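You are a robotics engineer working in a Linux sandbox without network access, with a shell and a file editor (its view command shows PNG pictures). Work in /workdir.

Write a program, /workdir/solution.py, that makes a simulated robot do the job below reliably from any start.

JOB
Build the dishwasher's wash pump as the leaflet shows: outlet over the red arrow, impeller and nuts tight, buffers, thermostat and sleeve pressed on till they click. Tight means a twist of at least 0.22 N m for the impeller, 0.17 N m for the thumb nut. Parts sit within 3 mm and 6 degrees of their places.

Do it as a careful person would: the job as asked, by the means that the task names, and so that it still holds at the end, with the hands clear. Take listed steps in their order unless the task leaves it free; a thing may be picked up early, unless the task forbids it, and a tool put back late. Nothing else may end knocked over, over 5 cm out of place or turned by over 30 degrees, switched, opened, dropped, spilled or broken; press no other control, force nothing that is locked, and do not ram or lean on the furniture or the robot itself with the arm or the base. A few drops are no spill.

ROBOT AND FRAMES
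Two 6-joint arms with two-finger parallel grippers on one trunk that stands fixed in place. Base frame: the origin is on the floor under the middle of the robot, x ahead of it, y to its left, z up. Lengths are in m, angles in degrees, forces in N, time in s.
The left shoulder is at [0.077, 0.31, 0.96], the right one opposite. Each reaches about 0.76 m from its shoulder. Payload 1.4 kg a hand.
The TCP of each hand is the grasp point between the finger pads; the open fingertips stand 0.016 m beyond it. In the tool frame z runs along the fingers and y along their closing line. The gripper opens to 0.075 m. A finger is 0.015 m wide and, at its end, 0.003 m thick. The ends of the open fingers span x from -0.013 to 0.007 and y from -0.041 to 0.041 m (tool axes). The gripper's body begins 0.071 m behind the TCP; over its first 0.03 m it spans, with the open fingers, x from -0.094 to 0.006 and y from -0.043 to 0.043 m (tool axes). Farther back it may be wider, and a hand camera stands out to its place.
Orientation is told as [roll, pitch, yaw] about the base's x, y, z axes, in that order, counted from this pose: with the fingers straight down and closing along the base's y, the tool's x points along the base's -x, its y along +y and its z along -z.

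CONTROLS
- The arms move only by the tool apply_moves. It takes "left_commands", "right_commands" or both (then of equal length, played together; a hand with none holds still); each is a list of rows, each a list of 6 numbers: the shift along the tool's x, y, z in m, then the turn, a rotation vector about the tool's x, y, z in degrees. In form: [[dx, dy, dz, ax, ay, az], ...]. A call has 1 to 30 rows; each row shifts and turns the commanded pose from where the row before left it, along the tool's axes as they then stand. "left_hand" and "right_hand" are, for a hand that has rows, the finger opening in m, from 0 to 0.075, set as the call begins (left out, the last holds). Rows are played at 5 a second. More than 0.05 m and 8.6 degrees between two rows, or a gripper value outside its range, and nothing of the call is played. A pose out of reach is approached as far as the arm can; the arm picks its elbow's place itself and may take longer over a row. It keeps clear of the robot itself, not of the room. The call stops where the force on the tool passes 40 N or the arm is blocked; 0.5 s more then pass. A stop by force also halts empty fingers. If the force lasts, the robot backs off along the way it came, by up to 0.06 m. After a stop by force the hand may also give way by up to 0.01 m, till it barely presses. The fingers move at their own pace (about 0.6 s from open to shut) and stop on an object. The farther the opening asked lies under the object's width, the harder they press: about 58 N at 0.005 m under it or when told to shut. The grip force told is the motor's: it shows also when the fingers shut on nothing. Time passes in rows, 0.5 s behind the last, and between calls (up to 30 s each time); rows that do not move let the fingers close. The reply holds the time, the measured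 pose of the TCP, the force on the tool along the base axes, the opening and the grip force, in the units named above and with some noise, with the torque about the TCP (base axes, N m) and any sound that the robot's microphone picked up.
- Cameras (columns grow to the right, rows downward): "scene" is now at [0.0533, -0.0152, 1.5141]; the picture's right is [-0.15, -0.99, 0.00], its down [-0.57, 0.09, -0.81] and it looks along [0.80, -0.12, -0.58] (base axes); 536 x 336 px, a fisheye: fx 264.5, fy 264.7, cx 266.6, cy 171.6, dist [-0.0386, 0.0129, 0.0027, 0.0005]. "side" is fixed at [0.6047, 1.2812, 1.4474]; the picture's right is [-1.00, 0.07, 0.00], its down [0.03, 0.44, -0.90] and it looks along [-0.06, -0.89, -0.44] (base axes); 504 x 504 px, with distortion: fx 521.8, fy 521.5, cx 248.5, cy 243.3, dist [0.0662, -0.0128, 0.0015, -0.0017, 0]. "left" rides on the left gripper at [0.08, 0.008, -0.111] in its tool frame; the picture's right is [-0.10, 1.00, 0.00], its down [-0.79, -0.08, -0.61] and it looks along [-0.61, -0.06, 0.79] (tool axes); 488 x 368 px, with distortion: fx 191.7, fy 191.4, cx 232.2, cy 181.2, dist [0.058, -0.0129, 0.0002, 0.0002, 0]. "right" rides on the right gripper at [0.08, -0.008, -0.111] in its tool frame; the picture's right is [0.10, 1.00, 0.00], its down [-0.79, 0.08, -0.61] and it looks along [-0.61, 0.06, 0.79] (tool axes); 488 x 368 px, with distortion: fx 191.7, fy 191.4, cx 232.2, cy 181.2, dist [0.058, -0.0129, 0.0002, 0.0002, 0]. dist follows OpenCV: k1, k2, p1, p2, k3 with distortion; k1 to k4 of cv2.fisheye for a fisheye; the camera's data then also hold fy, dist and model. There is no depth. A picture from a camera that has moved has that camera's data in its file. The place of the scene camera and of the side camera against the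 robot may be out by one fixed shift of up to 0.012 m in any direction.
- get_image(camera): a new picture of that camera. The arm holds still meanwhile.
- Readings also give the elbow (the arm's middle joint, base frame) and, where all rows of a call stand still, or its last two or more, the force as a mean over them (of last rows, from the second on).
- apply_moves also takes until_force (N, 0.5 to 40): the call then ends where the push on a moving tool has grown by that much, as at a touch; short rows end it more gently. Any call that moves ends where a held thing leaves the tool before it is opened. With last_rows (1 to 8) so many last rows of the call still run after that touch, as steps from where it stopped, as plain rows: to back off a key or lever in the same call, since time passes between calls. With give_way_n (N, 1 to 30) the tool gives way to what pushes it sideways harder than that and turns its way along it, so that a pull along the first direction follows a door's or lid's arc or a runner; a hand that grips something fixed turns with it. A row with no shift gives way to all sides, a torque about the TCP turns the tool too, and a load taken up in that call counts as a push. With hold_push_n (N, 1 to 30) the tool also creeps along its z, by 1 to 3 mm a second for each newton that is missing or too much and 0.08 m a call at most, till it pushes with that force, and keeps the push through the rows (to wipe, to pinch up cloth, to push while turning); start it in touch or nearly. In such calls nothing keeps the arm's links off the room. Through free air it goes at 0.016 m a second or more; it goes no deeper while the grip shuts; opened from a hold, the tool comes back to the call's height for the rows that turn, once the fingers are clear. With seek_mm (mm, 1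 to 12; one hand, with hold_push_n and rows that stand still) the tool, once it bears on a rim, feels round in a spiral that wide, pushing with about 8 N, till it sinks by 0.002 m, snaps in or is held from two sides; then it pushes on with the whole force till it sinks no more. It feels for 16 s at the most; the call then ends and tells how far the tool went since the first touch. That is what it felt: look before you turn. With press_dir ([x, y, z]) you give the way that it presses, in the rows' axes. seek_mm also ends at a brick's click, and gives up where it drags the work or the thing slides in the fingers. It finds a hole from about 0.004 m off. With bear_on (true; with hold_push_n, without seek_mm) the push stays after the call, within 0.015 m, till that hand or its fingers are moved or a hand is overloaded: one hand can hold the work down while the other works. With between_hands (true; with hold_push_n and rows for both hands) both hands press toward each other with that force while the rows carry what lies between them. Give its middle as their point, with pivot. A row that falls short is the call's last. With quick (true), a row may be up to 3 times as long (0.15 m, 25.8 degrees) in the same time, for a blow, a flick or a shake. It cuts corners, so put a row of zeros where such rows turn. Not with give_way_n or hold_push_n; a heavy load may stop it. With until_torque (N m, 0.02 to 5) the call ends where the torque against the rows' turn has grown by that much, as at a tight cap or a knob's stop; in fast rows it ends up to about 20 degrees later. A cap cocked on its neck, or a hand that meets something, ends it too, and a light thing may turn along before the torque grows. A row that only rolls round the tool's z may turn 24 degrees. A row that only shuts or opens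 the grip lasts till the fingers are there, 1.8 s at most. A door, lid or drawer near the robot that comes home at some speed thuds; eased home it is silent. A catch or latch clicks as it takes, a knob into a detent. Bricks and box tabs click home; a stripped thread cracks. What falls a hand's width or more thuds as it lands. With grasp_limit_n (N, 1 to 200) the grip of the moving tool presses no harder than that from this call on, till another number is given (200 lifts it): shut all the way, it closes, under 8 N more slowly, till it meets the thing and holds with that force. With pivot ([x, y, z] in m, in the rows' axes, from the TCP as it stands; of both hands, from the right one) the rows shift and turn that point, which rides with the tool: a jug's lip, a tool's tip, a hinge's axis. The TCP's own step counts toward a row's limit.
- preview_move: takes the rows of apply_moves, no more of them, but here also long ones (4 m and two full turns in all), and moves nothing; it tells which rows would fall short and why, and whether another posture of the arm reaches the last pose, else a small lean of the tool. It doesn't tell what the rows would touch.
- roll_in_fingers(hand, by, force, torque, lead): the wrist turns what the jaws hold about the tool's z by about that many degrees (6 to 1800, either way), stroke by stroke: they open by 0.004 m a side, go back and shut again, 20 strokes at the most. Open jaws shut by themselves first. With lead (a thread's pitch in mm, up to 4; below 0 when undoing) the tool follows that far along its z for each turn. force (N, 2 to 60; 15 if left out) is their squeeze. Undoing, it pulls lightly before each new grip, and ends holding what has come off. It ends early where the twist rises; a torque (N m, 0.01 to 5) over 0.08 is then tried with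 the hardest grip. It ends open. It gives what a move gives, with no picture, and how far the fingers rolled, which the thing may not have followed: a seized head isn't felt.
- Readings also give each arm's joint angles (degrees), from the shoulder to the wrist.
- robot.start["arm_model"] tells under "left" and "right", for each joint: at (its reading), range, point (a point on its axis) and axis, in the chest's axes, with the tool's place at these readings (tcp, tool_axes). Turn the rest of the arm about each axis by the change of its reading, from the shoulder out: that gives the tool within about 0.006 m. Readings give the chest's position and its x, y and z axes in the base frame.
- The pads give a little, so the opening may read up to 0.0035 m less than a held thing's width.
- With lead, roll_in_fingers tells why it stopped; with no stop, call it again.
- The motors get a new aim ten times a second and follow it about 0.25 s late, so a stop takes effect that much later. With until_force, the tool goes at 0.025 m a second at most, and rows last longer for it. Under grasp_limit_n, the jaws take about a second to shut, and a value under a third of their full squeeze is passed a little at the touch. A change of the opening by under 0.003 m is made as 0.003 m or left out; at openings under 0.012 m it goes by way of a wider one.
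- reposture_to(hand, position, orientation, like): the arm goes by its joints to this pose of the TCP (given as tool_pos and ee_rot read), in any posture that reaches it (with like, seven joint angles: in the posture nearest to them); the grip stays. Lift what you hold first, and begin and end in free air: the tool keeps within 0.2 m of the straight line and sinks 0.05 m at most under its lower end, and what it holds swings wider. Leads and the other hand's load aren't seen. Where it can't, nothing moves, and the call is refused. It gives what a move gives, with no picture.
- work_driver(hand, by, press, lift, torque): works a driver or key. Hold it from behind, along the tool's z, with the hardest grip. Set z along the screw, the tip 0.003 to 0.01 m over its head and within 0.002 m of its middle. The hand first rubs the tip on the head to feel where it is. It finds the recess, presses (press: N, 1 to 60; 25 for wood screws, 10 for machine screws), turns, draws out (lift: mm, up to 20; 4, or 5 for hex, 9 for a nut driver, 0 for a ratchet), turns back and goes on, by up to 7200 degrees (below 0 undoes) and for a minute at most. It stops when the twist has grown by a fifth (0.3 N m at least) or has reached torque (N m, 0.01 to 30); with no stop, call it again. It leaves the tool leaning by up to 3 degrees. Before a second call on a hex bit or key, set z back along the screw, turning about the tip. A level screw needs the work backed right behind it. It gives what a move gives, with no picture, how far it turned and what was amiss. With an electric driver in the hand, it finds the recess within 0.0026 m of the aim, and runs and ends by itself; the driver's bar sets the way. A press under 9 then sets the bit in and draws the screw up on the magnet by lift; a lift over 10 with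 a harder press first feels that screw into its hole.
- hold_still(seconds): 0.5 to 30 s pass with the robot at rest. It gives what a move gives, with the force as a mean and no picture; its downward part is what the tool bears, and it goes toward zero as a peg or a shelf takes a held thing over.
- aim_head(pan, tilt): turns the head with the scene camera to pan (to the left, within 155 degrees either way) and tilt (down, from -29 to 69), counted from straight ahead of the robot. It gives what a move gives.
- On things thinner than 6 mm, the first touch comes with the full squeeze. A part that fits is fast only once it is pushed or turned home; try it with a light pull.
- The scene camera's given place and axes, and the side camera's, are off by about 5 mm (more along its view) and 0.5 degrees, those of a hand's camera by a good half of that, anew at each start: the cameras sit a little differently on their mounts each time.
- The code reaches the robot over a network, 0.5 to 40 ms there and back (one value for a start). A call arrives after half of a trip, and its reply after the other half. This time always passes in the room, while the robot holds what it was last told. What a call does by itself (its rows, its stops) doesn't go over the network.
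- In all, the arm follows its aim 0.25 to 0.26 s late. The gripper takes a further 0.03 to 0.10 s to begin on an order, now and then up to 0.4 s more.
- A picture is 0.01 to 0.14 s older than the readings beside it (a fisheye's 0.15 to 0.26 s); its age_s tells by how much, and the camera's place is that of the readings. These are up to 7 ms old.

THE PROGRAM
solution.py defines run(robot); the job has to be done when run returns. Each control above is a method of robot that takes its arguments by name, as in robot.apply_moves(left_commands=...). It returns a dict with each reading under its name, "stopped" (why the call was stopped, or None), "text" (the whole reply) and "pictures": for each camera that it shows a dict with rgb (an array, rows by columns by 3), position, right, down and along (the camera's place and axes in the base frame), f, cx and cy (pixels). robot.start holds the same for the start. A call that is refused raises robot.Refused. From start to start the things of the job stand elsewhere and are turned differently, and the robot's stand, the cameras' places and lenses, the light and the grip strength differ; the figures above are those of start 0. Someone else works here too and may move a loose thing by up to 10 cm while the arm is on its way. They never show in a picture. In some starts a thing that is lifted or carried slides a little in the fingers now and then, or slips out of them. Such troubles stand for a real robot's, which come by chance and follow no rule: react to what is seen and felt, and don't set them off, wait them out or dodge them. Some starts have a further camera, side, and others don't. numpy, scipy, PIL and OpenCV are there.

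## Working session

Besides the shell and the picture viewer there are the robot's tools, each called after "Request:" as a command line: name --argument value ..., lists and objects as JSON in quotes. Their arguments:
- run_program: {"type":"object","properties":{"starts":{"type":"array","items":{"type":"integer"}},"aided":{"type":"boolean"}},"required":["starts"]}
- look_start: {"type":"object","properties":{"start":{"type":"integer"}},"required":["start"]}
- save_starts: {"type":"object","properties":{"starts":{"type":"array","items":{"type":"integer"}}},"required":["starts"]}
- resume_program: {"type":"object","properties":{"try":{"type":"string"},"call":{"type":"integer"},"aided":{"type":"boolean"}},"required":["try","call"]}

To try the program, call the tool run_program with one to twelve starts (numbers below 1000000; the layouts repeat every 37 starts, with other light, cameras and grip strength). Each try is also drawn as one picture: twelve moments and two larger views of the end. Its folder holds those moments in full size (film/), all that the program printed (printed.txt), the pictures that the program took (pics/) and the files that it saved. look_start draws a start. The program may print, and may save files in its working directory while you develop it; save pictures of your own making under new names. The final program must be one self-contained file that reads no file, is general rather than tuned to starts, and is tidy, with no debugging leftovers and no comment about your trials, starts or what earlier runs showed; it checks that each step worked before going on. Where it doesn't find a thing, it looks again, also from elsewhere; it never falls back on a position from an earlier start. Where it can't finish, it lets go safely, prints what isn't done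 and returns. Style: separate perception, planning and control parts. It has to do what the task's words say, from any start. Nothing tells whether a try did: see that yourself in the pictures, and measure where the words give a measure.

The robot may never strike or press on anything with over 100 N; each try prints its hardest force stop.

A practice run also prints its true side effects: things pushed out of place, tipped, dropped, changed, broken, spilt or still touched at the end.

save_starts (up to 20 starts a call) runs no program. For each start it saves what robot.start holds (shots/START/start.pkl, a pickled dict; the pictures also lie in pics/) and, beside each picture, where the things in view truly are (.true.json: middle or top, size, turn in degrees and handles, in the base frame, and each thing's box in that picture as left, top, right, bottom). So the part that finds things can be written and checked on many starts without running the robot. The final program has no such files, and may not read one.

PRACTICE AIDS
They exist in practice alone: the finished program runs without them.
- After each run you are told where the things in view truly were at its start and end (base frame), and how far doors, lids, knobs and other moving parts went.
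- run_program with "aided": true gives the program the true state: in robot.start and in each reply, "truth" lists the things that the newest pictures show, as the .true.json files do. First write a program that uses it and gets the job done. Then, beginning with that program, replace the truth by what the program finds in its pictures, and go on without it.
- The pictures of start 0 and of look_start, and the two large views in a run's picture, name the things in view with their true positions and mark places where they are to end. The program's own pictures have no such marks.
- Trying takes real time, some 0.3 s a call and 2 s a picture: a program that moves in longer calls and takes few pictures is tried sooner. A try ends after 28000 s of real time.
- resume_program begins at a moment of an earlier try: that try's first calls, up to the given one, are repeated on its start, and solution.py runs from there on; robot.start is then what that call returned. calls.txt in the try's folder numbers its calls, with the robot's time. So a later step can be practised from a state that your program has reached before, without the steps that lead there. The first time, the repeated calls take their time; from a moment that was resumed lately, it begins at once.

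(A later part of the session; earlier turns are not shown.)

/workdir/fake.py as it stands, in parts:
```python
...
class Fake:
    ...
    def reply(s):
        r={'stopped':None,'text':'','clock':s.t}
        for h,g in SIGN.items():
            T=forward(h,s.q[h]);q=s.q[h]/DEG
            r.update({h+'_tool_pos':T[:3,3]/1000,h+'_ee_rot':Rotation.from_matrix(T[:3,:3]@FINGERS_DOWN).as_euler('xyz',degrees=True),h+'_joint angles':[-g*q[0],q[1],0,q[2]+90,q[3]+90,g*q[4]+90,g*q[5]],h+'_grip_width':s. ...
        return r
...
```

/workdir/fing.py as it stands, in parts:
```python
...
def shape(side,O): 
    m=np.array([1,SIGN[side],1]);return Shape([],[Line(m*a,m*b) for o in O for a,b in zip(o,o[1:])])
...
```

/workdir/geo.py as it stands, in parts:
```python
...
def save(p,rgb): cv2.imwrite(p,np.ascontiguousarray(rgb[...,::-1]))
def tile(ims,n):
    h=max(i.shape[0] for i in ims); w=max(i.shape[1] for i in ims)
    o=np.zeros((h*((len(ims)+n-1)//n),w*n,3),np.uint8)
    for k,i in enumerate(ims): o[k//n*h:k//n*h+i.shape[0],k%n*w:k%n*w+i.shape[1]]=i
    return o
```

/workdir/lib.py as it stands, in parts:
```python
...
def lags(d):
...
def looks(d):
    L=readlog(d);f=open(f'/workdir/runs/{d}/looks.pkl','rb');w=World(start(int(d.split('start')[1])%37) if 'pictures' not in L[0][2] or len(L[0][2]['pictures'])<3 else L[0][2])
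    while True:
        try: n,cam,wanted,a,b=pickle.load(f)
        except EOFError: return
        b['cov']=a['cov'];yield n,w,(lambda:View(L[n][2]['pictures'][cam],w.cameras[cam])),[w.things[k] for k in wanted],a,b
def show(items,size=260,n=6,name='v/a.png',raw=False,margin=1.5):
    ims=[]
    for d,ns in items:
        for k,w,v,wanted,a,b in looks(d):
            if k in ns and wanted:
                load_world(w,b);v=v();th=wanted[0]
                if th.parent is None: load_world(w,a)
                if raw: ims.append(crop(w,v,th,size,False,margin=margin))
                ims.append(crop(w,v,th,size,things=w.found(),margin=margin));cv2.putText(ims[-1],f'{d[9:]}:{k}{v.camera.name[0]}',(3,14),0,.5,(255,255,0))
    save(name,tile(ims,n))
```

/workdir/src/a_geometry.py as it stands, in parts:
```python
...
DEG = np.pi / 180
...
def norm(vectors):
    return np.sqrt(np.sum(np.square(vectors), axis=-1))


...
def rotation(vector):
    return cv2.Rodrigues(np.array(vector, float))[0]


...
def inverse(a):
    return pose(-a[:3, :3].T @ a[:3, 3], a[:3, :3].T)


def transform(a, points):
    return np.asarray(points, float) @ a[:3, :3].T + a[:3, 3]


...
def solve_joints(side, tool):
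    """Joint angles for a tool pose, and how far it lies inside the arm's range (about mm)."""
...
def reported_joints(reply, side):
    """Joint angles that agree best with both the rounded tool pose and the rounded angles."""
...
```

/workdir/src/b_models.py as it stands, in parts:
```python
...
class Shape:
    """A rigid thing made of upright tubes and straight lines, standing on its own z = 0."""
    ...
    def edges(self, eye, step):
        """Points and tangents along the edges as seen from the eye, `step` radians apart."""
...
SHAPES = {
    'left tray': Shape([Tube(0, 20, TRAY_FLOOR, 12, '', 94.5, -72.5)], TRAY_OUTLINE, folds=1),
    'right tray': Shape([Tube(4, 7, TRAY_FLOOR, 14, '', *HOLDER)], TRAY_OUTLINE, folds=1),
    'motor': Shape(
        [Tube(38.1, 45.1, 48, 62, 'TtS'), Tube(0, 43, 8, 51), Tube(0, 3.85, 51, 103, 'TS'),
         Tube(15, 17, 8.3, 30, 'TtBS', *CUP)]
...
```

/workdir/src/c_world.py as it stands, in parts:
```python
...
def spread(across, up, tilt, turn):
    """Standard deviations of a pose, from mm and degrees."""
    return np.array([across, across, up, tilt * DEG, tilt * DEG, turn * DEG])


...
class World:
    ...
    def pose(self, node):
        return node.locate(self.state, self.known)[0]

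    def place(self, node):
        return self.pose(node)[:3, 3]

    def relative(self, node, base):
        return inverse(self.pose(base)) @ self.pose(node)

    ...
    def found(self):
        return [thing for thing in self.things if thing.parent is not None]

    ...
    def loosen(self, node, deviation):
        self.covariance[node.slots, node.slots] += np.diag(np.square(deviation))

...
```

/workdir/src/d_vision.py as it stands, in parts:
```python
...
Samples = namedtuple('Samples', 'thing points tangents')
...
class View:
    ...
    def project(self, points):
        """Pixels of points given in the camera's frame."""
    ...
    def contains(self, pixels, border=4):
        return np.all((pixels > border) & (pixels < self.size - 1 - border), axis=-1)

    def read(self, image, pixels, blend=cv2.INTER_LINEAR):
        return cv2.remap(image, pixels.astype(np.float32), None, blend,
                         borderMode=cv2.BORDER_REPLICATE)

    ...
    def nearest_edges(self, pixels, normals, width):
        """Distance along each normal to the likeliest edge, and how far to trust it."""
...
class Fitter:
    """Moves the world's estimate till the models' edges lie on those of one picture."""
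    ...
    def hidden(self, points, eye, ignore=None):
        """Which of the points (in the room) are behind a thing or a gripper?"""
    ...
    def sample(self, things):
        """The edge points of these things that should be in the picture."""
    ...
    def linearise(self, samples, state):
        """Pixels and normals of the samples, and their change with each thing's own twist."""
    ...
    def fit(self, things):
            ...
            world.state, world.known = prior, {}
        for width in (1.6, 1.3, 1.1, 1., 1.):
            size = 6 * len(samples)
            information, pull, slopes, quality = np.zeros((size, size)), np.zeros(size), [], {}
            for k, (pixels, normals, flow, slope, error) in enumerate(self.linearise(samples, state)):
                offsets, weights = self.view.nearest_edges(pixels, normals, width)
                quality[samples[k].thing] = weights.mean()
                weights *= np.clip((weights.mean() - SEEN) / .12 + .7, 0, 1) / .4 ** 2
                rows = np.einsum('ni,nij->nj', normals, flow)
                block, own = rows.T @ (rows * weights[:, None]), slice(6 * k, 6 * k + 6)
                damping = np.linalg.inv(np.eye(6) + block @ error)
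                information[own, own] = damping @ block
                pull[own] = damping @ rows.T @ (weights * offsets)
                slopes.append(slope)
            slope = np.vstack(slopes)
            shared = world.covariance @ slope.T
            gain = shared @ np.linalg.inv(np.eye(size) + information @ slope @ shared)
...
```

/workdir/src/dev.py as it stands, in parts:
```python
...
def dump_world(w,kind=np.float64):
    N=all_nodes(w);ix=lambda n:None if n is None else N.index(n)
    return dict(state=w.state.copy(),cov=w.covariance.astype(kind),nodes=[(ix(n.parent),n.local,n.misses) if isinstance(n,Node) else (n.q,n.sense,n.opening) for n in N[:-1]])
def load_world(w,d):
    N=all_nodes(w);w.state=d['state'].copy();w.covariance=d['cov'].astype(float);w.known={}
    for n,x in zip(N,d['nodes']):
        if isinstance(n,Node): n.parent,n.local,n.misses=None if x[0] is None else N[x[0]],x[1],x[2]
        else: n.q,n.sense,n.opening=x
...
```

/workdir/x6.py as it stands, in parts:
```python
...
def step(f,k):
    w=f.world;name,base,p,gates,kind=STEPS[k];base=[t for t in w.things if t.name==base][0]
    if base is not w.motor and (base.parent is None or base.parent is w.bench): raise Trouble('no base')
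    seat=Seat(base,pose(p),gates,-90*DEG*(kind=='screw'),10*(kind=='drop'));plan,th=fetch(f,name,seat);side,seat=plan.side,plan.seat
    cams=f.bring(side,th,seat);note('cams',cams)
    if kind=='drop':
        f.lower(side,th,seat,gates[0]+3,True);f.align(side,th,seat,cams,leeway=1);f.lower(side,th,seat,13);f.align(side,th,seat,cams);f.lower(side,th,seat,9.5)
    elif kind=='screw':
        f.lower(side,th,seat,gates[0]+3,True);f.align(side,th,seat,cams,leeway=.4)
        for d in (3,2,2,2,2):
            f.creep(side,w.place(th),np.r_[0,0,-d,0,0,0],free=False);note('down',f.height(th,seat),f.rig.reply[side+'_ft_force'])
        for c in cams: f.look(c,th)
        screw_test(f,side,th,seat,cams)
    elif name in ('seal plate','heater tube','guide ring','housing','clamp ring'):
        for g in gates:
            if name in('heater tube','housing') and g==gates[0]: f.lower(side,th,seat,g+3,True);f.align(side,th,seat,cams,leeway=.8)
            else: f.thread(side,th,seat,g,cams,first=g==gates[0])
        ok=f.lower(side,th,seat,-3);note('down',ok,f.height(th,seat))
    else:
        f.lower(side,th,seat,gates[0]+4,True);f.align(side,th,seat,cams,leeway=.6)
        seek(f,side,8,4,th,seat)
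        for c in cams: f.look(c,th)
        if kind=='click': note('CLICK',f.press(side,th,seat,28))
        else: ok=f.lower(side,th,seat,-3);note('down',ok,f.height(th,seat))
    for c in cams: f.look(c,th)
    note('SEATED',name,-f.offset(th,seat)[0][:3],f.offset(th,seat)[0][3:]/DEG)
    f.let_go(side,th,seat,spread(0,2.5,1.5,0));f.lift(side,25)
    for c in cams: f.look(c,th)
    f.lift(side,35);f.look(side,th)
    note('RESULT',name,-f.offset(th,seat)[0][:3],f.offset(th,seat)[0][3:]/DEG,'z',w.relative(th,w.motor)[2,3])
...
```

```bash
cd /workdir; for s in 4 21; do grep -E "SQUEEZE|SHOW|TROUBLE|no pose|Error|gripped" runs/011_start$s/notes.txt | cut -c1-110 | paste -sd'|' | sed 's/  */ /g'; done; for s in 3 15; do echo == $s; grep -E "STEP|SEEK|after settle|TROUBLE|Error|gripped|press|CLICK|SEATED|RESULT|SOUND|cut|down|in hand" runs/011_start$s/notes.txt | cut -c1-420; done
```

```text
 44 63.9 gripped slinger 15.30 5.10| 47 66.2 SQUEEZE slinger 2 16.40 3.40| 50 69.2 SQUEEZE slinger 4 8.80 8.50| 53 72.3 SQUEEZE slinger 6 6.30 45.70| 56 75.2 SQUEEZE slinger 10 8.80 9.00| 59 78.5 SQUEEZE slinger 20 6.90 24.80| 62 81.4 SQUEEZE slinger 3 10.50 4.50| 69 92.6 SHOW slinger 0 -8| 75 105.1 SHOW slinger 180 -45| 80 112.9 SHOW slinger 150 15| 95 131.9 gripped spring seal 22.10 17.20| 102 143.1 SHOW spring seal 0 -8| 108 155.7 SHOW spring seal 180 -45| 113 163.6 SHOW spring seal 150 15| 126 180.5 gripped seal seat 19.90 22.40| 133 191.9 SHOW seal seat 0 -8| 139 204.5 SHOW seal seat 180 -45| 145 214.8 SHOW seal seat 150 15| 158 232.4 gripped impeller 51.00 20.60| 164 241.1 SHOW impeller 0 -8| 170 253.7 SHOW impeller 180 -45| 175 261.3 SHOW impeller 150 15| 192 280.7 gripped guide ring 71.40 16.80| 198 289.3 SHOW guide ring 0 -8| 199 291.0 no pose 180 -45| 204 306.8 SHOW guide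 ring 150 15| 226 331.4 gripped heater tube 71.40 26.50| 228 332.7 no pose 0 -8| 228 332.7 no pose 180 -45| 232 347.9 SHOW heater tube 150 15
 17 27.7 gripped buffer 19.80 31.70| 20 30.2 SQUEEZE buffer 2 21.80 5.50| 23 33.5 SQUEEZE buffer 4 21.60 6.80| 26 36.7 SQUEEZE buffer 6 21.40 9.00| 29 39.4 SQUEEZE buffer 10 21.20 9.70| 32 41.9 SQUEEZE buffer 20 20.60 15.60| 35 44.3 SQUEEZE buffer 40 19.60 34.40| 42 57.5 SHOW buffer 0 -8| 48 69.9 SHOW buffer 180 -45| 54 79.3 SHOW buffer 150 15| 72 108.5 gripped nut 23.60 21.30| 79 120.6 SHOW nut 0 -8| 86 137.2 SHOW nut 180 -45| 92 145.2 SHOW nut 150 15| 110 173.2 gripped sleeve 22.00 7.40| 112 175.4 TROUBLE the fingers did not close on the sleeve| 120 184.9 gripped clamp ring 42.20 13.90| 126 194.2 SHOW clamp ring 0 -8| 132 209.8 SHOW clamp ring 180 -45| 139 226.1 SHOW clamp ring 150 15| 153 250.0 gripped capacitor 26.80 26.50| 160 262.6 SHOW capacitor 0 -8| 167 278.4 SHOW capacitor 180 -45| 174 298.2 SHOW capacitor 150 15| 188 321.8 gripped thermostat 13.40 35.60| 190 323.2 no pose 0 -8| 195 338.9 SHOW thermostat 30 -40| 205 361.6 TROUBLE pick
== 3
  46   67.6 gripped motor 7.70 47.40
  66   92.8 STEP 0 146.96
  75  103.1 gripped buffer 19.40 31.90
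  77  104.3 in hand [-1.11  0.05 -0.88] [-0.47 -0.05 -0.95]
  89  128.9 SEEK 8 4 t 13.70 {stopped:stopped in row 2 (right hand): it sank and bears again, or is held from two sides; the commanded pose is now the measured one the right tool went since the first touch:[-0.0006, -0.0007, -0.0102] stopped in row 2 (right hand):it sank and bears again, or is held from two sides; the commanded pose is now the measured one} [-4.32 -4.52  9.69] [ 1.16 -0.78 -3.3 ] [-1.53 -1.25  0.  ]
  90  129.6 after settle [0.4 0.  0.7] [ 1.03 -0.91 -3.5 ]
  93  131.4 press 4.00 [-2.54 -2.51  8.38] [ 1.53  0.53 -1.45] [-0.76 -0.48  0.  ]
  94  132.8 press 8.00 [-1.93 -3.12 13.86] [ 2.4   0.62 -0.19] [-0.6  -0.58  0.  ]
  95  134.1 SOUND heard snap
  95  134.1 press 12.00 [-2.45 -3.6  19.95] [3.52 0.78 1.81] [-0.48 -0.75 -0.  ]
  96  135.5 press 16.00 [-4.04 -4.11 24.23] [5.24 1.48 3.32] [-0.46 -0.88 -0.  ]
  97  136.8 press 20.00 [-3.21 -3.32 25.94] [9.58 3.33 8.61] [-0.12 -1.73 -0.  ]
  98  138.1 press 24.00 [-4.21 -3.89 29.96] [11.1   3.67  9.97] [-0.05 -2.04 -0.  ]
  99  139.5 press 28.00 [-3.88 -4.09 35.25] [12.01  3.38 11.09] [-0.18 -2.13 -0.  ]
 100  141.2 CLICK False
 102  141.2 SEATED buffer [-0.22 -0.34  0.68] [-0.65  0.04 -0.  ]
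 103  142.6 cut stopped in row 1 (right hand): the force on the tool passed its limit at 42 N (the readings are from after the stop); the commanded pose is now the measured one []
 104  143.3 TROUBLE a move was cut short: stopped in row 1 (right hand): the force on the tool passed its limit at 42 N (the readings are from after the stop); the commanded pose is now the measured one
 109  151.1 STEP 1 257.01
 118  161.7 gripped buffer 19.40 31.40
 120  162.8 in hand [-1.18  0.07 -0.57] [-0.16  0.41 -0.52]
 123  174.3 cut None [('right hand out of reach, approached as far as the arm can', 'row 2 (row 2: the arm would meet the other arm; short by 0.027 m and 0.0 degrees)')]
 124  175.1 TROUBLE a move was cut short: out of reach
 130  184.2 STEP 2 315.91
 137  191.8 gripped capacitor 27.00 22.40
 139  193.0 in hand [-1.75  0.15 -0.75] [-0.27  0.11 -0.07]
 152  225.1 SEEK 8 4 t 19.60 {stopped:None the right tool went since the first touch:[0.0003, 0.0009, 0.0] stops so far:1, the hardest at 42 N} [-4.44 -3.18  8.78] [-2.35 -1.53 -0.7 ] [-0.21  1.29 -0.  ]
 153  225.9 after settle [-2.4 -1.7  1.7] [-2.57 -1.25 -1.89]
 156  227.5 down False 2.09
 158  227.5 SEATED capacitor [1.09 3.93 1.51] [-0.9  -0.03 -0.  ]
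 164  231.9 RESULT capacitor [0.66 1.23 0.58] [ 0.18  0.01 -0.  ] z 8.88
== 15
  17   27.4 gripped motor 7.60 55.20
  38   54.1 STEP 3 100.37
  46   63.0 gripped slinger 10.30 7.20
  48   64.1 in hand [ 1.06 -0.    0.25] [1.1  0.37 3.16]
  62   80.4 SEEK 8 4 t 2.10 {stopped:stopped in row 2 (left hand): the held thing left the tool; the commanded pose is now the measured one stopped in row 2 (left hand):the held thing left the tool; the commanded pose is now the measured one} [ 1.18 -0.65  2.97] [ -5.96   4.46 -41.69] [ 1.03  1.   -0.  ]
  63   81.2 after settle [ 1.2 -0.3  0.3] [ -6.     4.46 -41.49]
  66   82.8 down False 33.90
  68   82.8 SEATED slinger [ 6.66 -8.71 34.34] [1.87 1.6  0.  ]
  74   86.9 RESULT slinger [  3.98 -12.2    9.02] [0.53 0.16 0.  ] z 61.02
  74   86.9 STEP 4 172.40
  84   97.9 gripped seal plate 28.10 32.70
  86   99.1 in hand [ 0.1  -0.06 -1.1 ] [0.34 0.16 0.48]
  98  113.8 down False 1.09
 100  113.8 SEATED seal plate [ 0.82 -0.49  0.6 ] [-0.11  0.28  0.08]
 106  118.2 RESULT seal plate [ 1.08 -0.31  0.19] [ 0.14 -0.   -0.04] z 62.19
 106  118.2 STEP 5 237.89
 112  126.7 gripped seal seat 20.10 21.00
 114  127.8 in hand [-3.27 -0.47  0.35] [ 0.54  1.36 -0.17]
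 126  158.8 SEEK 8 4 t 19.90 {stopped:None the left tool went since the first touch:[0.0, 0.0002, -0.0001]} [-2.47  1.71  8.48] [-0.7   0.68 -2.02] [3.09 1.18 0.  ]
 127  159.6 after settle [-2.5  1.   2.1] [-0.4   0.93 -3.07]
 130  161.3 down False 2.73
 132  161.3 SEATED seal seat [ 0.65 -0.2   2.93] [0.47 0.29 0.  ]
 138  165.8 RESULT seal seat [ 0.97 -0.21  0.21] [0.58 0.1  0.  ] z 66.71
 138  165.8 STEP 6 387.37
 144  174.0 gripped spring seal 20.90 16.10
 146  175.1 in hand [-3.86 -0.19 -0.77] [0.24 0.8  0.04]
 159  189.3 SEEK 8 4 t 3.80 {stopped:stopped in row 2 (left hand): it sank and bears again, or is held from two sides; the commanded pose is now the measured one the left tool went since the first touch:[0.0035, -0.0022, -0.0066] stopped in row 2 (left hand):it sank and bears again, or is held from two sides; the commanded pose is now the measured one} [ 3.38 -2.12  5.54] [ -4.07   3.26 -16.06] [ 1.96  1.59 -0.  ]
 160  190.0 after settle [-1.4  2.5  0.3] [ -4.45   2.95 -16.08]
 163  191.7 down False 16.35
 165  191.7 SEATED spring seal [ 4.22 -3.45 16.49] [ 1.49  1.54 -0.  ]
 171  196.0 RESULT spring seal [ -0.73   0.82 -14.14] [2.61 3.15 0.  ] z 64.36
```

```bash
cd /workdir; export OMP_NUM_THREADS=1 OPENBLAS_NUM_THREADS=1; cat > t1.py <<'E'
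from lib import *
def upright(w,v,th,size=300,margin=1.35,dots=True,gamma=.6,things=None):
    # virtual pinhole looking at the part, its axis up
    C=w.relative(th,v.camera);m=transform(C,th.shape.middle);z=m/norm(m);up=C[:3,2]-z*(C[:3,2]@z);up/=norm(up);x=np.cross(z,up);R=np.c_[x,-up,z]
    half=np.hypot(th.shape.radius,th.shape.height/2)*margin/norm(m);g=(np.arange(size)+.5)/size*2-1
    rays=np.stack(np.meshgrid(g*half,g*half,1.),-1)[:,:,0]@R.T*100
    im=(255*(np.clip(v.read(v.rgb,v.project(rays),cv2.INTER_CUBIC),0,255)/255)**gamma).astype(np.uint8)
    if dots:
        for S in Fitter(w,v).sample(things or [th]):
            p=transform(w.relative(S.thing,v.camera),S.points)@R
            for u in (p[:,:2]/p[:,2:]/half+1)/2*size-.5: cv2.circle(im,(int(u[0]*16),int(u[1]*16)),14,(255,0,255) if S.thing is th else (0,255,255),-1,cv2.LINE_AA,4)
    cv2.putText(im,f'{size/2/half/norm(m):.1f}px/mm',(3,size-5),0,.4,(255,255,0))
    return im
def ups(items,size=300,n=4,name='v/a.png',raw=True,dots=True,margin=1.3,gamma=.6):
    ims=[]
    for d,ns in items:
        for k,w,v,wanted,a,b in looks(d):
            if k in ns and wanted:
                load_world(w,b);v=v();th=wanted[0]
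                if th.parent is None: load_world(w,a)
                for o in [False]*raw+[True]*dots: ims.append(upright(w,v,th,size,margin,o,gamma,w.found()))
                cv2.putText(ims[-1],f'{d[9:]}:{k}{v.camera.name[0]}',(3,14),0,.5,(255,255,0))
    save(name,tile(ims,n))
E
sed -n '2,$p' t1.py >> lib.py; python - <<'E'
from lib import *
ups([('011_start4',(69,75,80,102,108,113,133,139,145,164,170,175))],size=250,n=6)
E
```

```text
(no output)
```

View /workdir/v/a.png

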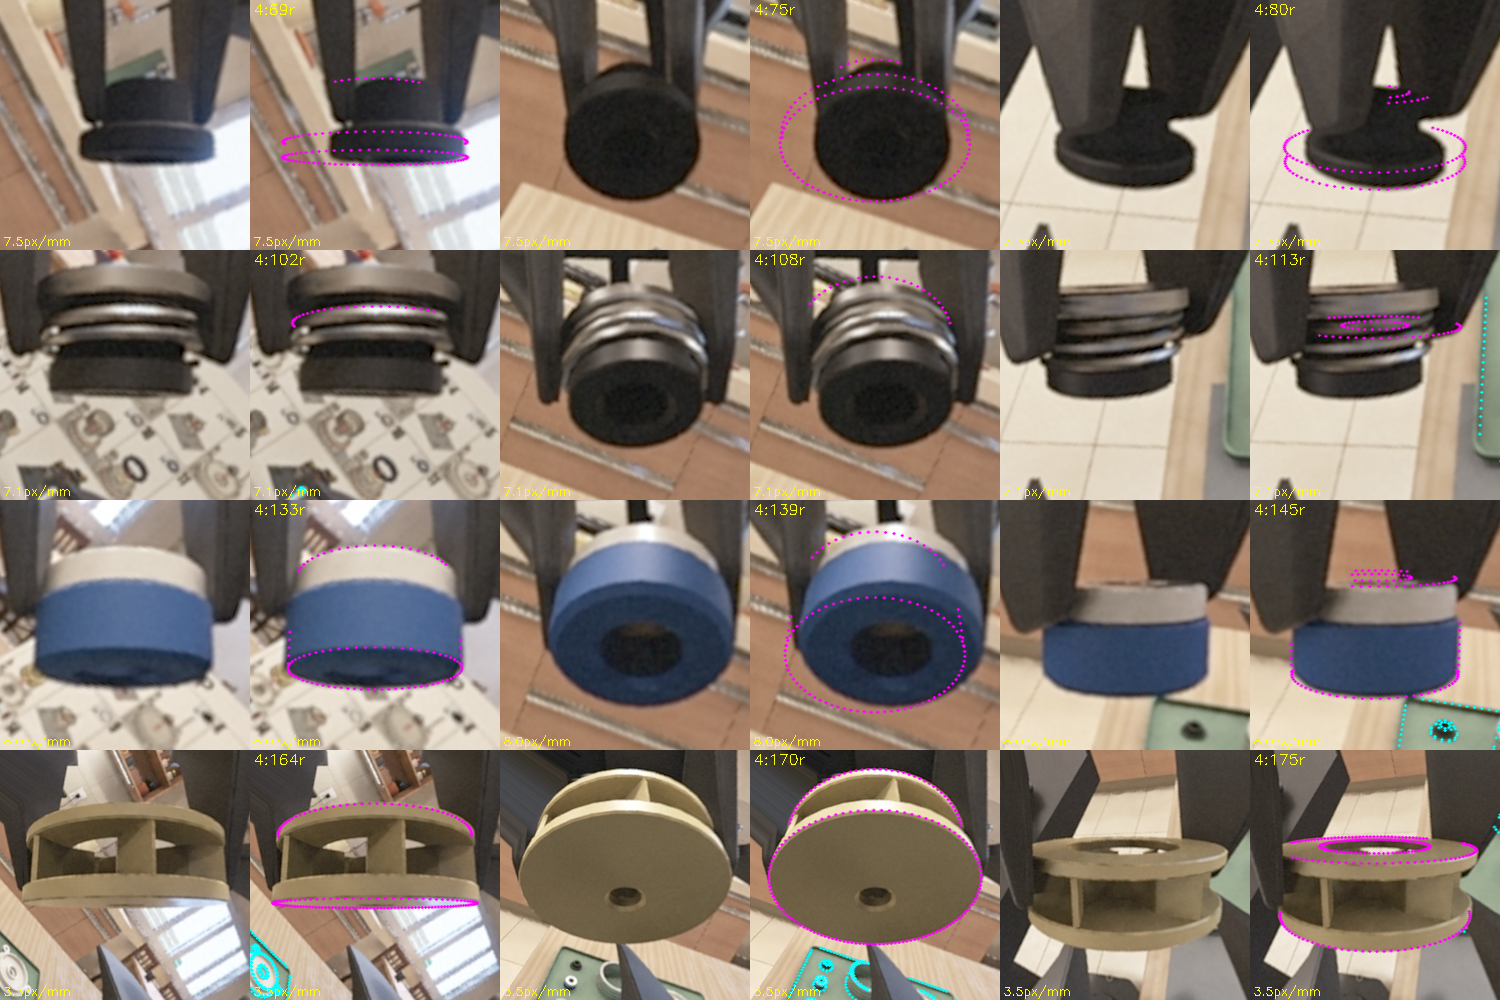

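```bash
cd /workdir; export OMP_NUM_THREADS=1 OPENBLAS_NUM_THREADS=1; python - <<'E'
from lib import *
ups([('011_start21',(42,48,54,79,86,92,126,132,139,160,174,195)),('011_start4',(198,204,232))],size=250,n=6)
E
```

```text
(no output)
```

View /workdir/v/a.png

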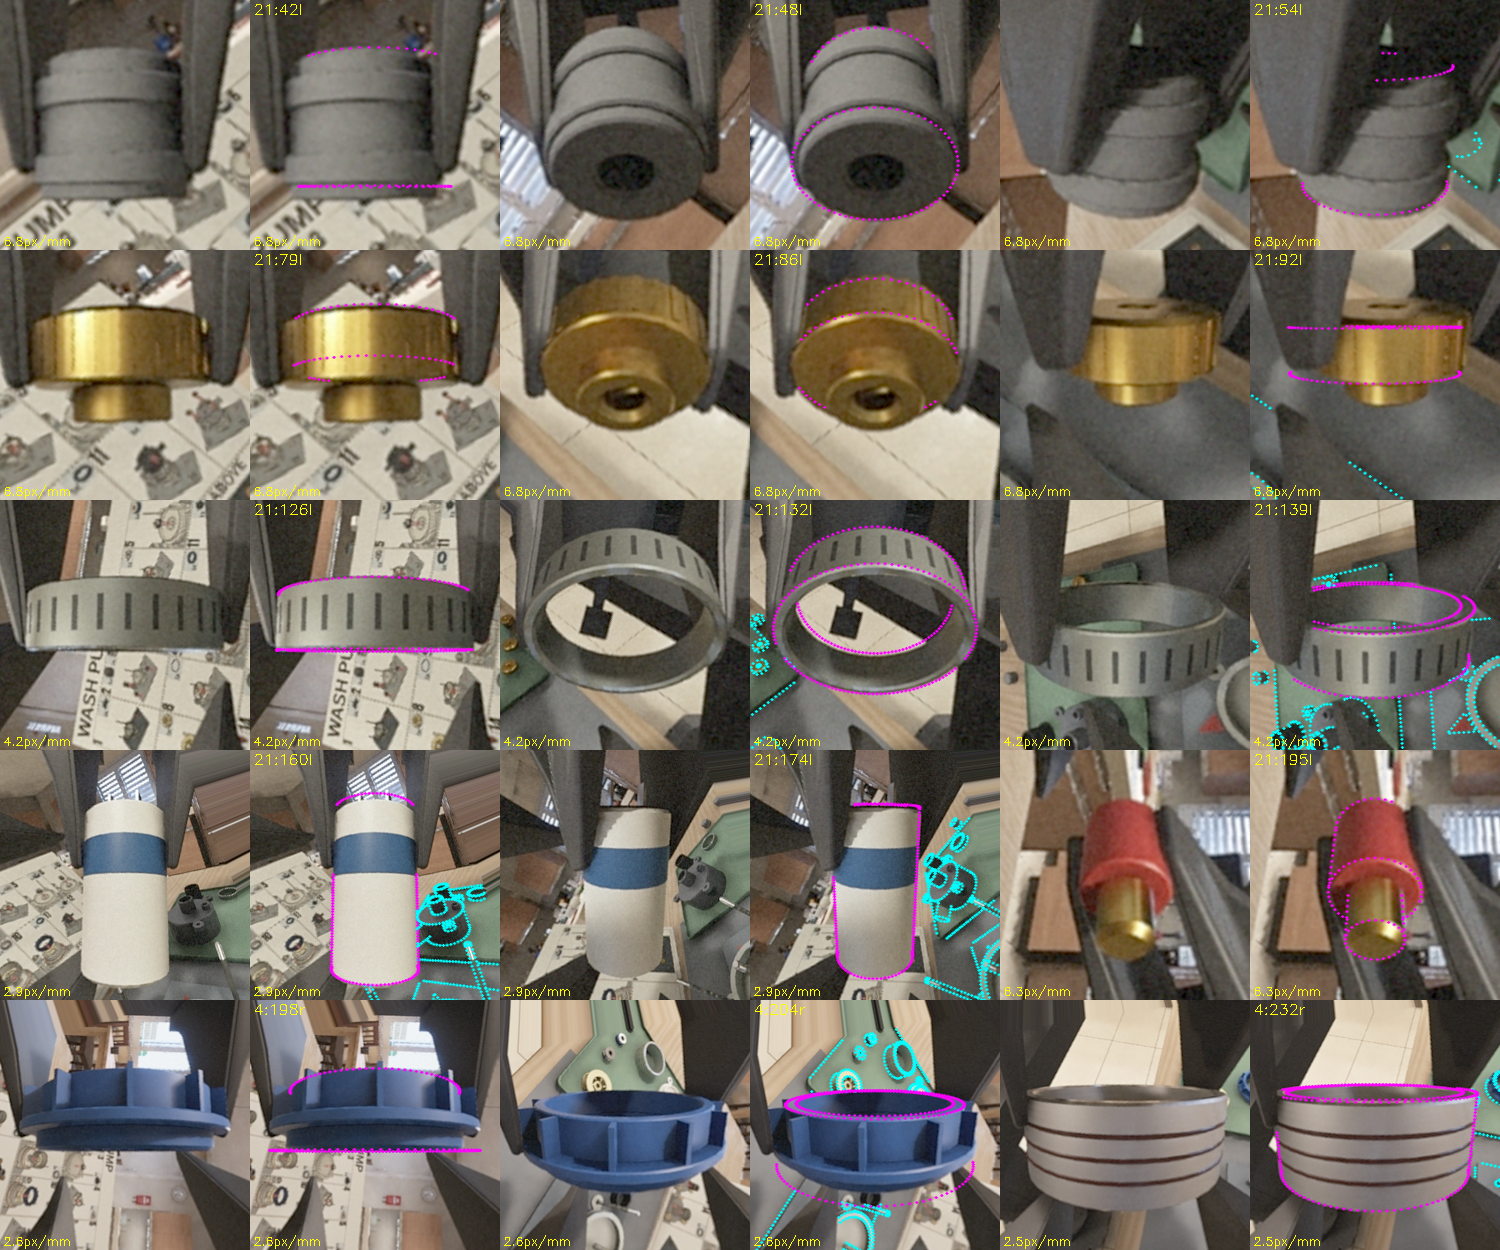

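```bash
cd /workdir; export OMP_NUM_THREADS=1 OPENBLAS_NUM_THREADS=1; cat > dims.py <<'E'
from lib import *
import lib
def gather(name,runs,maxn=60,near=260):
    obs=[]
    for d in runs:
        for k,w,v,wanted,a,b in looks(d):
            for th in (wanted if name!='motor' else [w.motor]*bool(wanted)):
                if th.name==name:
                    load_world(w,b)
                    if th.parent is None: continue
                    vv=v();dist=norm(transform(w.relative(th,vv.camera),th.shape.middle))
                    if dist<near: obs.append([dist,f'{d[:3]}.{d[9:]}:{k}',w,b,th,v.__closure__ and vv])
    obs.sort(key=lambda o:o[0]);keep=[];last=[]
    for o in obs:
        load_world(o[2],o[3]);e=transform(o[2].relative(o[5].camera,o[4]),0*X);key=np.r_[norm(e[:2]),e[2],e[:2]*bool(o[4].shape.folds)]
        if sum(norm(key-l)<12 for l in last)<2: keep.append(o);last.append(key)
    return keep[:maxn]
def edge_ids(shape,eye,step):
    ids=[]
    for i,t in enumerate(shape.tubes):
        for m in 'TtBS':
            if m in t.edges:
                s=Shape.__new__(Shape);s.tubes=[t._replace(edges=m)];s.lines=[];s.limbs=();ids+=[f'{i}{m}']*len(s.edges(eye,step)[0])
    return ids
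def fit(name,obs,build,p,fixed=(),rounds=5,prior=(3,3,3,3),minq=.4):
    keys=[k for k in p if k not in fixed];old=SHAPES[name]
    for it in range(rounds):
        S=build(**p);D=[build(**{**p,k:p[k]+1e-5}) for k in keys];H=np.eye(len(keys))/1.5**2;g=np.zeros(len(keys));Q=[];stat={}
        for o in obs:
            _,tag,w,b,th,v=o;load_world(w,b);th.shape=S;F=Fitter(w,v)
            if it==0 or it==2:
                w.covariance*=1e-6;best=(-1,)
                for tries in range(2):
                    load_world(w,b);w.covariance*=1e-6;w.loosen(th,spread(*prior)*(1,.4)[tries]);q=F.fit([th]).get(th,0)
                    if q>best[0]: best=q,dump_world(w)
                b=o[3]=best[1];load_world(w,b)
            C=w.relative(th,v.camera);eye=inverse(C)[:3,3];step=1.5/v.focal[0];P,T=S.edges(eye,step);seen=transform(C,P)
            keep=v.contains(v.project(seen))&(seen[:,2]>.45*norm(seen))&~F.hidden(transform(w.pose(th),P),w.place(v.camera))
            if keep.sum()<20: Q.append(0);continue
            ids=edge_ids(S,eye,step);ids=np.array(ids+['L']*(len(P)-len(ids)))[keep]
            px,nr,flow,_,_=F.linearise([Samples(th,P[keep],T[keep])],w.state)[0];off,wt=v.nearest_edges(px,nr,1.5 if it<2 else 1.1);Q.append(wt.mean())
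            if wt.mean()<minq: continue
            for i in set(ids): stat.setdefault(i,[]).append((wt[ids==i].sum(),(ids==i).sum(),(wt*off)[ids==i].sum()))
            A=np.einsum('ni,nij->nj',nr,flow);B=[]
            for d in D:
                P2=d.edges(eye,step)[0];B.append(np.einsum('nj,nj->n',A[:,:3],((P2-P)[keep]/1e-5)@w.pose(th)[:3,:3].T) if len(P2)==len(P) else 0*off)
            B=np.array(B).T.reshape(len(off),-1);W=wt/.4**2/3;Hp=A.T@(A*W[:,None])+np.diag(1/spread(*prior)**2);Hb=A.T@(B*W[:,None]);gp=A.T@(W*off)
            H+=B.T@(B*W[:,None])-Hb.T@np.linalg.solve(Hp,Hb);g+=B.T@(W*off)-Hb.T@np.linalg.solve(Hp,gp)
            x=np.linalg.solve(Hp,gp);c=transform(w.pose(th),P[keep]).mean(0);M=pose(c+x[:3],rotation(x[3:]))@pose(-c);th.local=inverse(w.pose(th.parent))@M@w.pose(th);w.known={};o[3]=dump_world(w)
        dx=np.linalg.solve(H,g);p={**p,**{k:p[k]+float(np.clip(d,-.7,.7)) for k,d in zip(keys,dx)}}
    sd=np.sqrt(np.diag(np.linalg.inv(H)));print(name,' '.join(f'{k}={p[k]:.2f}±{s:.2f}' for k,s in zip(keys,sd)))
    print('  q',np.round(np.percentile(Q,[10,50,90]),2),len(Q),' '.join(f'{i}:{np.sum(s,0)[0]/np.sum(s,0)[1]:.2f}({np.sum(s,0)[1]:.0f})' for i,s in sorted(stat.items())),flush=True)
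    return p
def sheet(obs,idx,size=230,margin=1.25):
    ims=[]
    for i in idx:
        if i<len(obs):
            _,tag,w,b,th,v=obs[i];load_world(w,b);ims.append(upright(w,v,th,size,margin));cv2.putText(ims[-1],tag,(3,14),0,.45,(255,255,0))
    return ims
R10=['010_start15','010_start29','010_start2'];R11=['011_start4','011_start21','011_start3','011_start15','011_start7']
E
cat > t1.py <<'E'
from dims import *
T=Tube;ims=[]
jobs=[
('spring seal',['011_start4','011_start15','010_start15'],lambda R,H,a,r,h,i:Shape([T(i,R,a,H,'TtBS'),T(i,r,0,h,'BS'),T(i,10.2,h,a),T(i,11.2,5,a-1)]),dict(R=11.5,H=14,a=11,r=10,h=4,i=4.6),'RH'),
('seal seat',['011_start4','011_start15','010_start15'],lambda R,H,a,r,i:Shape([T(i,R,0,a,'TBS'),T(i,r,a,H,'TtS')]),dict(R=10.5,H=12,a=8,r=10,i=4.6),'RH'),
('impeller',['011_start4','010_start15'],lambda R,H,a,b,r,i:Shape([T(4.3,R,0,a,'TB'),T(i,r,b,H,'TtB')]),dict(R=26,H=17,a=4,b=14,r=25.5,i=14.8),'RH'),
('buffer',['011_start21','011_start3'],lambda R,H,a,b,c,d,r,m,u,t:Shape([T(0,r,0,a,'B'),T(0,R,a,b,'TBS'),T(0,m,b,c,'S'),T(0,u,c,d,'TBS'),T(0,t,d,H,'TS')]),dict(R=11.4,H=19.5,a=1.5,b=5.5,c=13,d=16.5,r=11,m=10.3,u=10.8,t=9.8),'r'),
('nut',['011_start21'],lambda R,H,a,r,i:Shape([T(i,R,a,H,'TtBS'),T(i,r,0,a,'BS')]),dict(R=12.2,H=14,a=5,r=7,i=3),'H'),
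('clamp ring',['011_start21'],lambda R,H,i:Shape([T(i,R,0,H,'TtBS')]),dict(R=22,H=12,i=19.4),'R'),
('capacitor',['011_start21','011_start3'],lambda R,H,a,b,i:Shape([T(0,R,0,H,'TBS'),T(0,R,a,b,'TB'),T(0,i,H-.1,H+.01,'T'),T(0,4,H,60)]),dict(R=14,H=52,a=33,b=45,i=11.6),'R'),
('thermostat',['011_start21','011_start7','010_start2'],lambda R,H,a,r:Shape([T(0,r,0,a,'BS'),T(0,R,a,H,'TBS'),T(0,5,H,27)]),dict(R=7,H=25,a=9,r=4),'R'),
('guide ring',['011_start4','010_start29'],lambda R,H,a,b,s,u,i:Shape([T(i,s,0,a,'B'),T(i,R,a,b,'TB'),T(i,u,b,H,'Tt')]),dict(R=36,H=20,a=5,b=8,s=31,u=31.1,i=27.8),'RH'),
('heater tube',['011_start4','010_start29','011_start7'],lambda R,H,i:Shape([T(i,R,0,H,'TtBS')]),dict(R=36,H=28,i=31.8),'H'),
]
for name,runs,build,p,fx in jobs[int(sys.argv[1])::2]:
    obs=gather(name,runs,24);fit(name,obs,build,p,fx);ims+=sheet(obs,(0,1,2,3,len(obs)//2,len(obs)-2))
save(f'v/d{sys.argv[1]}.png',tile(ims,6))
E
(python t1.py 0 > tmp/o0 2>&1 & python t1.py 1 > tmp/o1 2>&1; wait); cat tmp/o0 tmp/o1
```

```text
spring seal a=10.79±0.03 r=9.69±0.04 h=4.00±1.50 i=4.46±0.05
  q [0.61 0.77 0.86] 24 0B:0.62(486) 0S:0.69(31) 0T:0.80(852) 0t:0.82(349) 1B:0.79(572) 1S:0.69(47)
impeller a=4.02±0.02 b=14.04±0.02 r=25.92±0.02 i=14.99±0.03
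  q [0.64 0.72 0.75] 13 0B:0.62(829) 0T:0.62(935) 1B:0.59(718) 1T:0.81(1258) 1t:0.80(891)
nut R=12.15±0.08 a=5.08±0.03 r=6.95±0.05 i=3.12±0.09
  q [0.66 0.74 0.79] 8 0B:0.73(291) 0S:0.76(32) 0T:0.75(373) 0t:0.82(102) 1B:0.59(205) 1S:0.57(46)
capacitor H=51.38±0.11 a=31.74±0.10 b=43.62±0.11 i=11.87±0.05
  q [0.47 0.6  0.68] 18 0B:0.73(469) 0S:0.77(719) 0T:0.52(725) 1B:0.54(490) 1T:0.52(449) 2T:0.49(579)
guide ring a=5.63±0.04 b=8.20±0.03 s=30.76±0.06 u=31.05±0.03 i=28.01±0.03
  q [0.58 0.73 0.78] 12 0B:0.72(230) 1B:0.51(619) 1T:0.64(772) 2T:0.77(1240) 2t:0.80(1156)
seal seat a=7.99±0.03 r=10.24±0.04 i=4.89±0.06
  q [0.47 0.75 0.81] 19 0B:0.69(530) 0S:0.53(99) 0T:0.68(332) 1S:0.76(28) 1T:0.78(502) 1t:0.79(224)
buffer R=11.73±0.03 H=19.33±0.11 a=1.01±0.05 b=5.35±0.06 c=12.73±0.08 d=16.35±0.10 m=11.27±0.10 u=11.23±0.06 t=10.03±0.07
  q [0.41 0.53 0.65] 14 0B:0.68(393) 1B:0.59(431) 1S:0.62(29) 1T:0.53(322) 2S:0.37(47) 3B:0.32(303) 3S:0.37(22) 3T:0.53(339) 4S:0.43(21) 4T:0.58(502)
clamp ring H=11.51±0.06 i=19.99±0.04
  q [0.67 0.78 0.83] 7 0B:0.77(433) 0S:0.68(78) 0T:0.79(512) 0t:0.74(515)
thermostat H=25.48±0.15 a=9.08±0.09 r=3.95±0.03
  q [0.5  0.67 0.82] 18 0B:0.50(214) 0S:0.49(130) 1B:0.64(324) 1S:0.83(193) 1T:0.74(288)
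heater tube R=36.96±0.07 i=32.90±0.07
  q [0.62 0.68 0.72] 15 0B:0.56(560) 0S:0.61(422) 0T:0.71(1545) 0t:0.69(1573)
```

```bash
cd /workdir; python - <<'E'
import cv2,numpy as np
a,b=cv2.imread('v/d0.png'),cv2.imread('v/d1.png');cv2.imwrite('v/a.png',np.vstack([a[:,:920],b[:,:920]]).reshape(2,-1,920,3).transpose(1,0,2,3).reshape(-1,1840,3)[::1,::1])
im=cv2.imread('v/a.png');cv2.imwrite('v/a.png',cv2.resize(im,None,fx=.85,fy=.85,interpolation=cv2.INTER_AREA))
E
```

```text
(no output)
```

View /workdir/v/a.png

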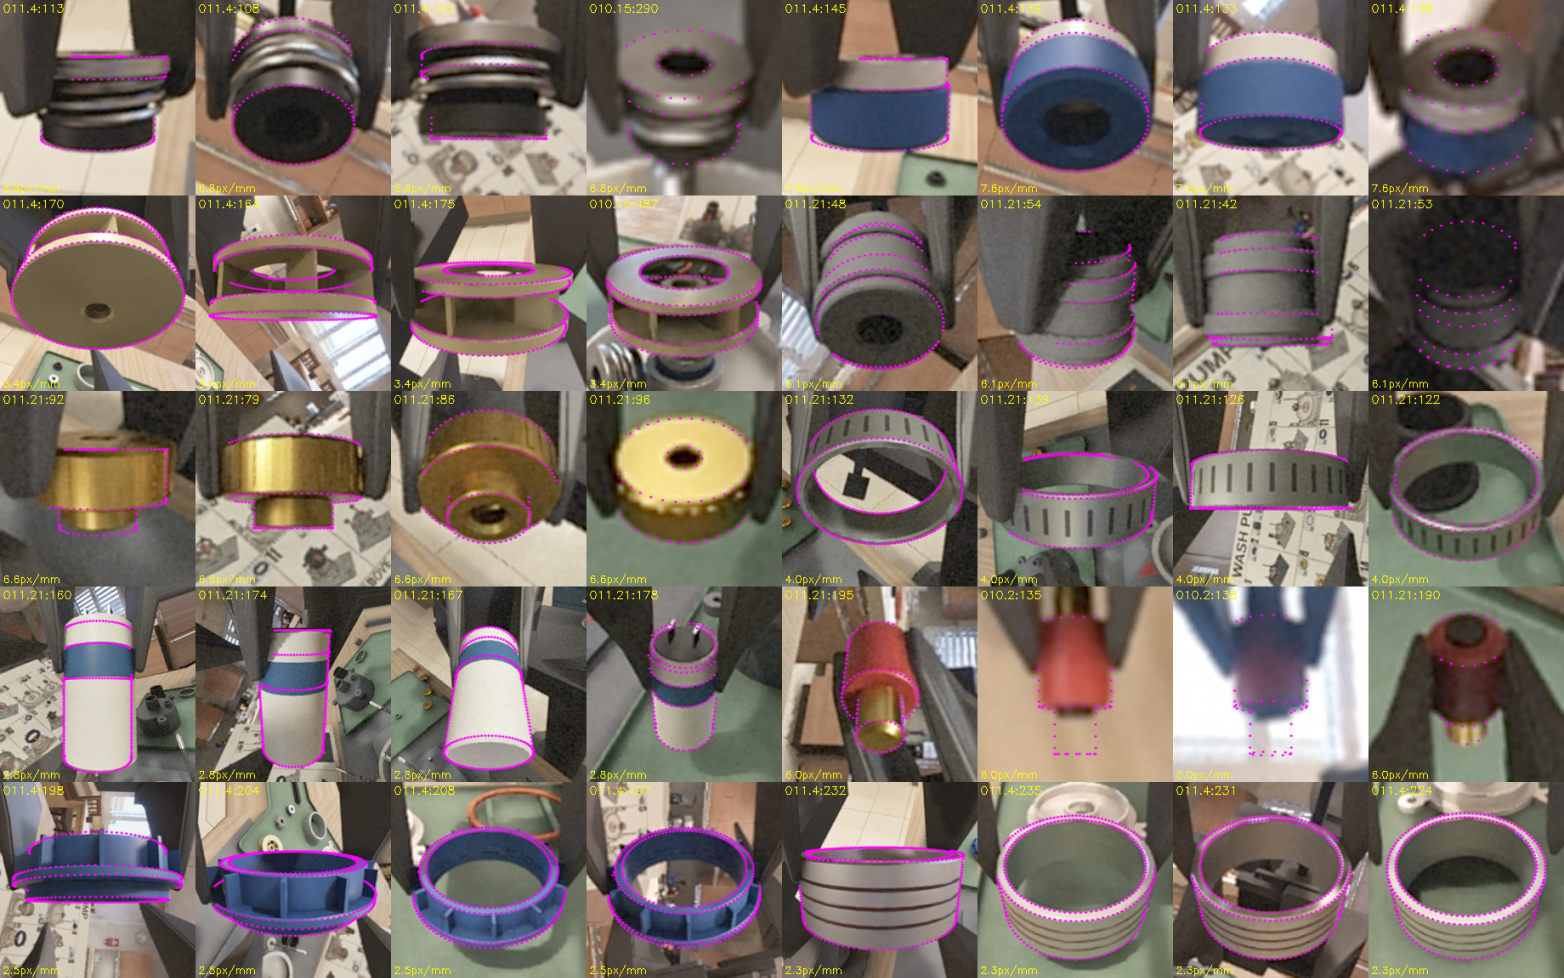

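```bash
cd /workdir; awk '/STEP 15/{p=1} p' runs/011_start7/notes.txt | grep -v -E "creep|align" | cut -c1-250 | tail -42; grep -E "outlet" runs/011_*/notes.txt | cut -c1-80; python - <<'E'
from lib import *
for n,h,cmd,r in lags('011_start3'):
    if n in (99,100,103,123): print(n,h,(solve_joints(h,cmd)[0]-reported_joints(r,h))/DEG,r[h+'_ft_force'],r[h+'_grip_width'],r[h+'_tool_pos'],r[h+'_ee_rot'],r[h+'_elbow'])
E
```

```text
 282  286.0 look left {thermostat:0.55 motor:-1.00}
 282  286.0 cams ['right', 'left']
 283  287.7 lowered 13 [ -1.21  -2.54 -17.98] [0.5, -0.7, 1.0]
 284  287.7 look left {thermostat:0.49}
 285  287.7 look right {thermostat:0.31}
 287  299.0 SEEK 8 4 t 10.00 {stopped:stopped in row 2 (right hand): it sank and bears again, or is held from two sides; the commanded pose is now the measured one the right tool went since the first touch:[0.0016, -0.0024, -0.0081] stopped in row 2 
 288  299.7 after settle [-0.7  0.4 -0.1] [-5.08  2.51  0.89]
 289  299.7 refit thermostat 0.25 0.43
 289  299.7 look right {thermostat:0.43}
 290  299.7 look left {thermostat:0.39}
 291  301.6 press 4.00 [0.33 4.56 2.91] [-1.33 -0.82  4.12] [-0.11  1.76 -0.  ]
 292  302.9 press 8.00 [2.7  1.82 5.57] [ 0.23 -0.75  6.76] [-0.08  1.16 -0.  ]
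 293  303.7 cut None [('right hand out of reach, approached as far as the arm can', "row 1 (row 1: the arm would meet the robot's body; short by 0.01 m and 1.0 degrees)")]
 294  304.4 TROUBLE a move was cut short: out of reach
 296  311.4 Traceback (most recent call last):
  File "solution.py", line 2124, in run
    try: tour(f,k) if isinstance(k,str) else step(f,k)
                                             ~~~~^^^^^
  File "solution.py", line 2077, in step
    if kind=='click': note('CLICK',f.press(side,th,seat,28))
                                   ~~~~~~~^^^^^^^^^^^^^^^^^
  File "solution.py", line 1933, in press
    self.push(side, self.tool_over(thing, seat, height), -Z * force, self.world.place(thing))
    ~~~~~~~~~^^^^^^^^^^^^^^^^^^^^^^^^^^^^^^^^^^^^^^^^^^^^^^^^^^^^^^^^^^^^^^^^^^^^^^^^^^^^^^^^
  File "solution.py", line 1721, in push
    self.rig.play({side: [(arm.aim + aim) / 2, aim, aim, aim]})
    ~~~~~~~~~~~~~^^^^^^^^^^^^^^^^^^^^^^^^^^^^^^^^^^^^^^^^^^^^^^
  File "solution.py", line 1583, in play
    raise Trouble('a move was cut short: %s' % (reply['stopped'] or 'out of reach'))
<run_path>.Trouble: a move was cut short: out of reach

During handling of the above exception, another exception occurred:

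Traceback (most recent call last):
  File "solution.py", line 2131, in run
    f.go(side,f.tool_over(th,seat,15));f.lower(side,th,seat,-1.5);f.let_go(side,th,seat,spread(0,.2,.3,0));f.lift(side,HOVER)
    ~~~~^^^^^^^^^^^^^^^^^^^^^^^^^^^^^^
  File "solution.py", line 1674, in go
    raise Trouble('there is no free way for the %s arm' % side)
<run_path>.Trouble: there is no free way for the right arm

 296  311.4 END 624.35
runs/011_start15/notes.txt:   9   10.4 outlet [0.52 0.48 0.5 ]
runs/011_start21/notes.txt:   9   11.0 outlet [0.54 0.48 0.5 ]
runs/011_start21/notes.txt: 205  361.6 outlet [0.38 0.38 0.42]
runs/011_start3/notes.txt:   9   10.6 outlet [0.56 0.52 0.46]
runs/011_start4/notes.txt:   9   11.8 outlet [0.49 0.45 0.44]
runs/011_start7/notes.txt:   9   11.7 outlet [0.5  0.45 0.5 ]
runs/011_start7/notes.txt: 220  219.6 outlet [0.42 0.39 0.4 ]
runs/011_start7/notes.txt: 222  221.0 outlet [0.36 0.39 0.36]
runs/011_start7/notes.txt: 224  229.8 outlet [0.38 0.36 0.41]
runs/011_start7/notes.txt: 226  231.3 outlet [0.39 0.37 0.39]
runs/011_start7/notes.txt: 228  232.8 outlet [0.38 0.36 0.37]
99 right [ 0.33  9.38  4.85 10.46 -4.39  0.36] [-4.4, -3.6, 34.7] 0.0221 [0.4026, -0.0567, 0.7619] [-1.4, -36.7, 64.3] [0.202, -0.2153, 1.1801]
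100 right [ 0.53  3.12 -0.64 -1.97 -1.02  0.3 ] [-7.4, -7.2, 12.5] 0.0221 [0.413, -0.0543, 0.7734] [-3.3, -37.9, 65.1] [0.198, -0.2168, 1.1828]
103 right [ 0.68  2.67 -0.54 -1.35 -1.18  0.29] [0.7, 1.1, 0.1] 0.031 [0.4147, -0.054, 0.7718] [-3.4, -38.2, 65.1] [0.1999, -0.2171, 1.182]
123 right [  0.11  17.3   15.22 -31.46  -0.21  -0.01] [-2.4, -3.5, -2.0] 0.0194 [0.3774, 0.1052, 0.9878] [2.3, -45.9, 16.3] [0.1361, -0.1791, 1.1939]
```

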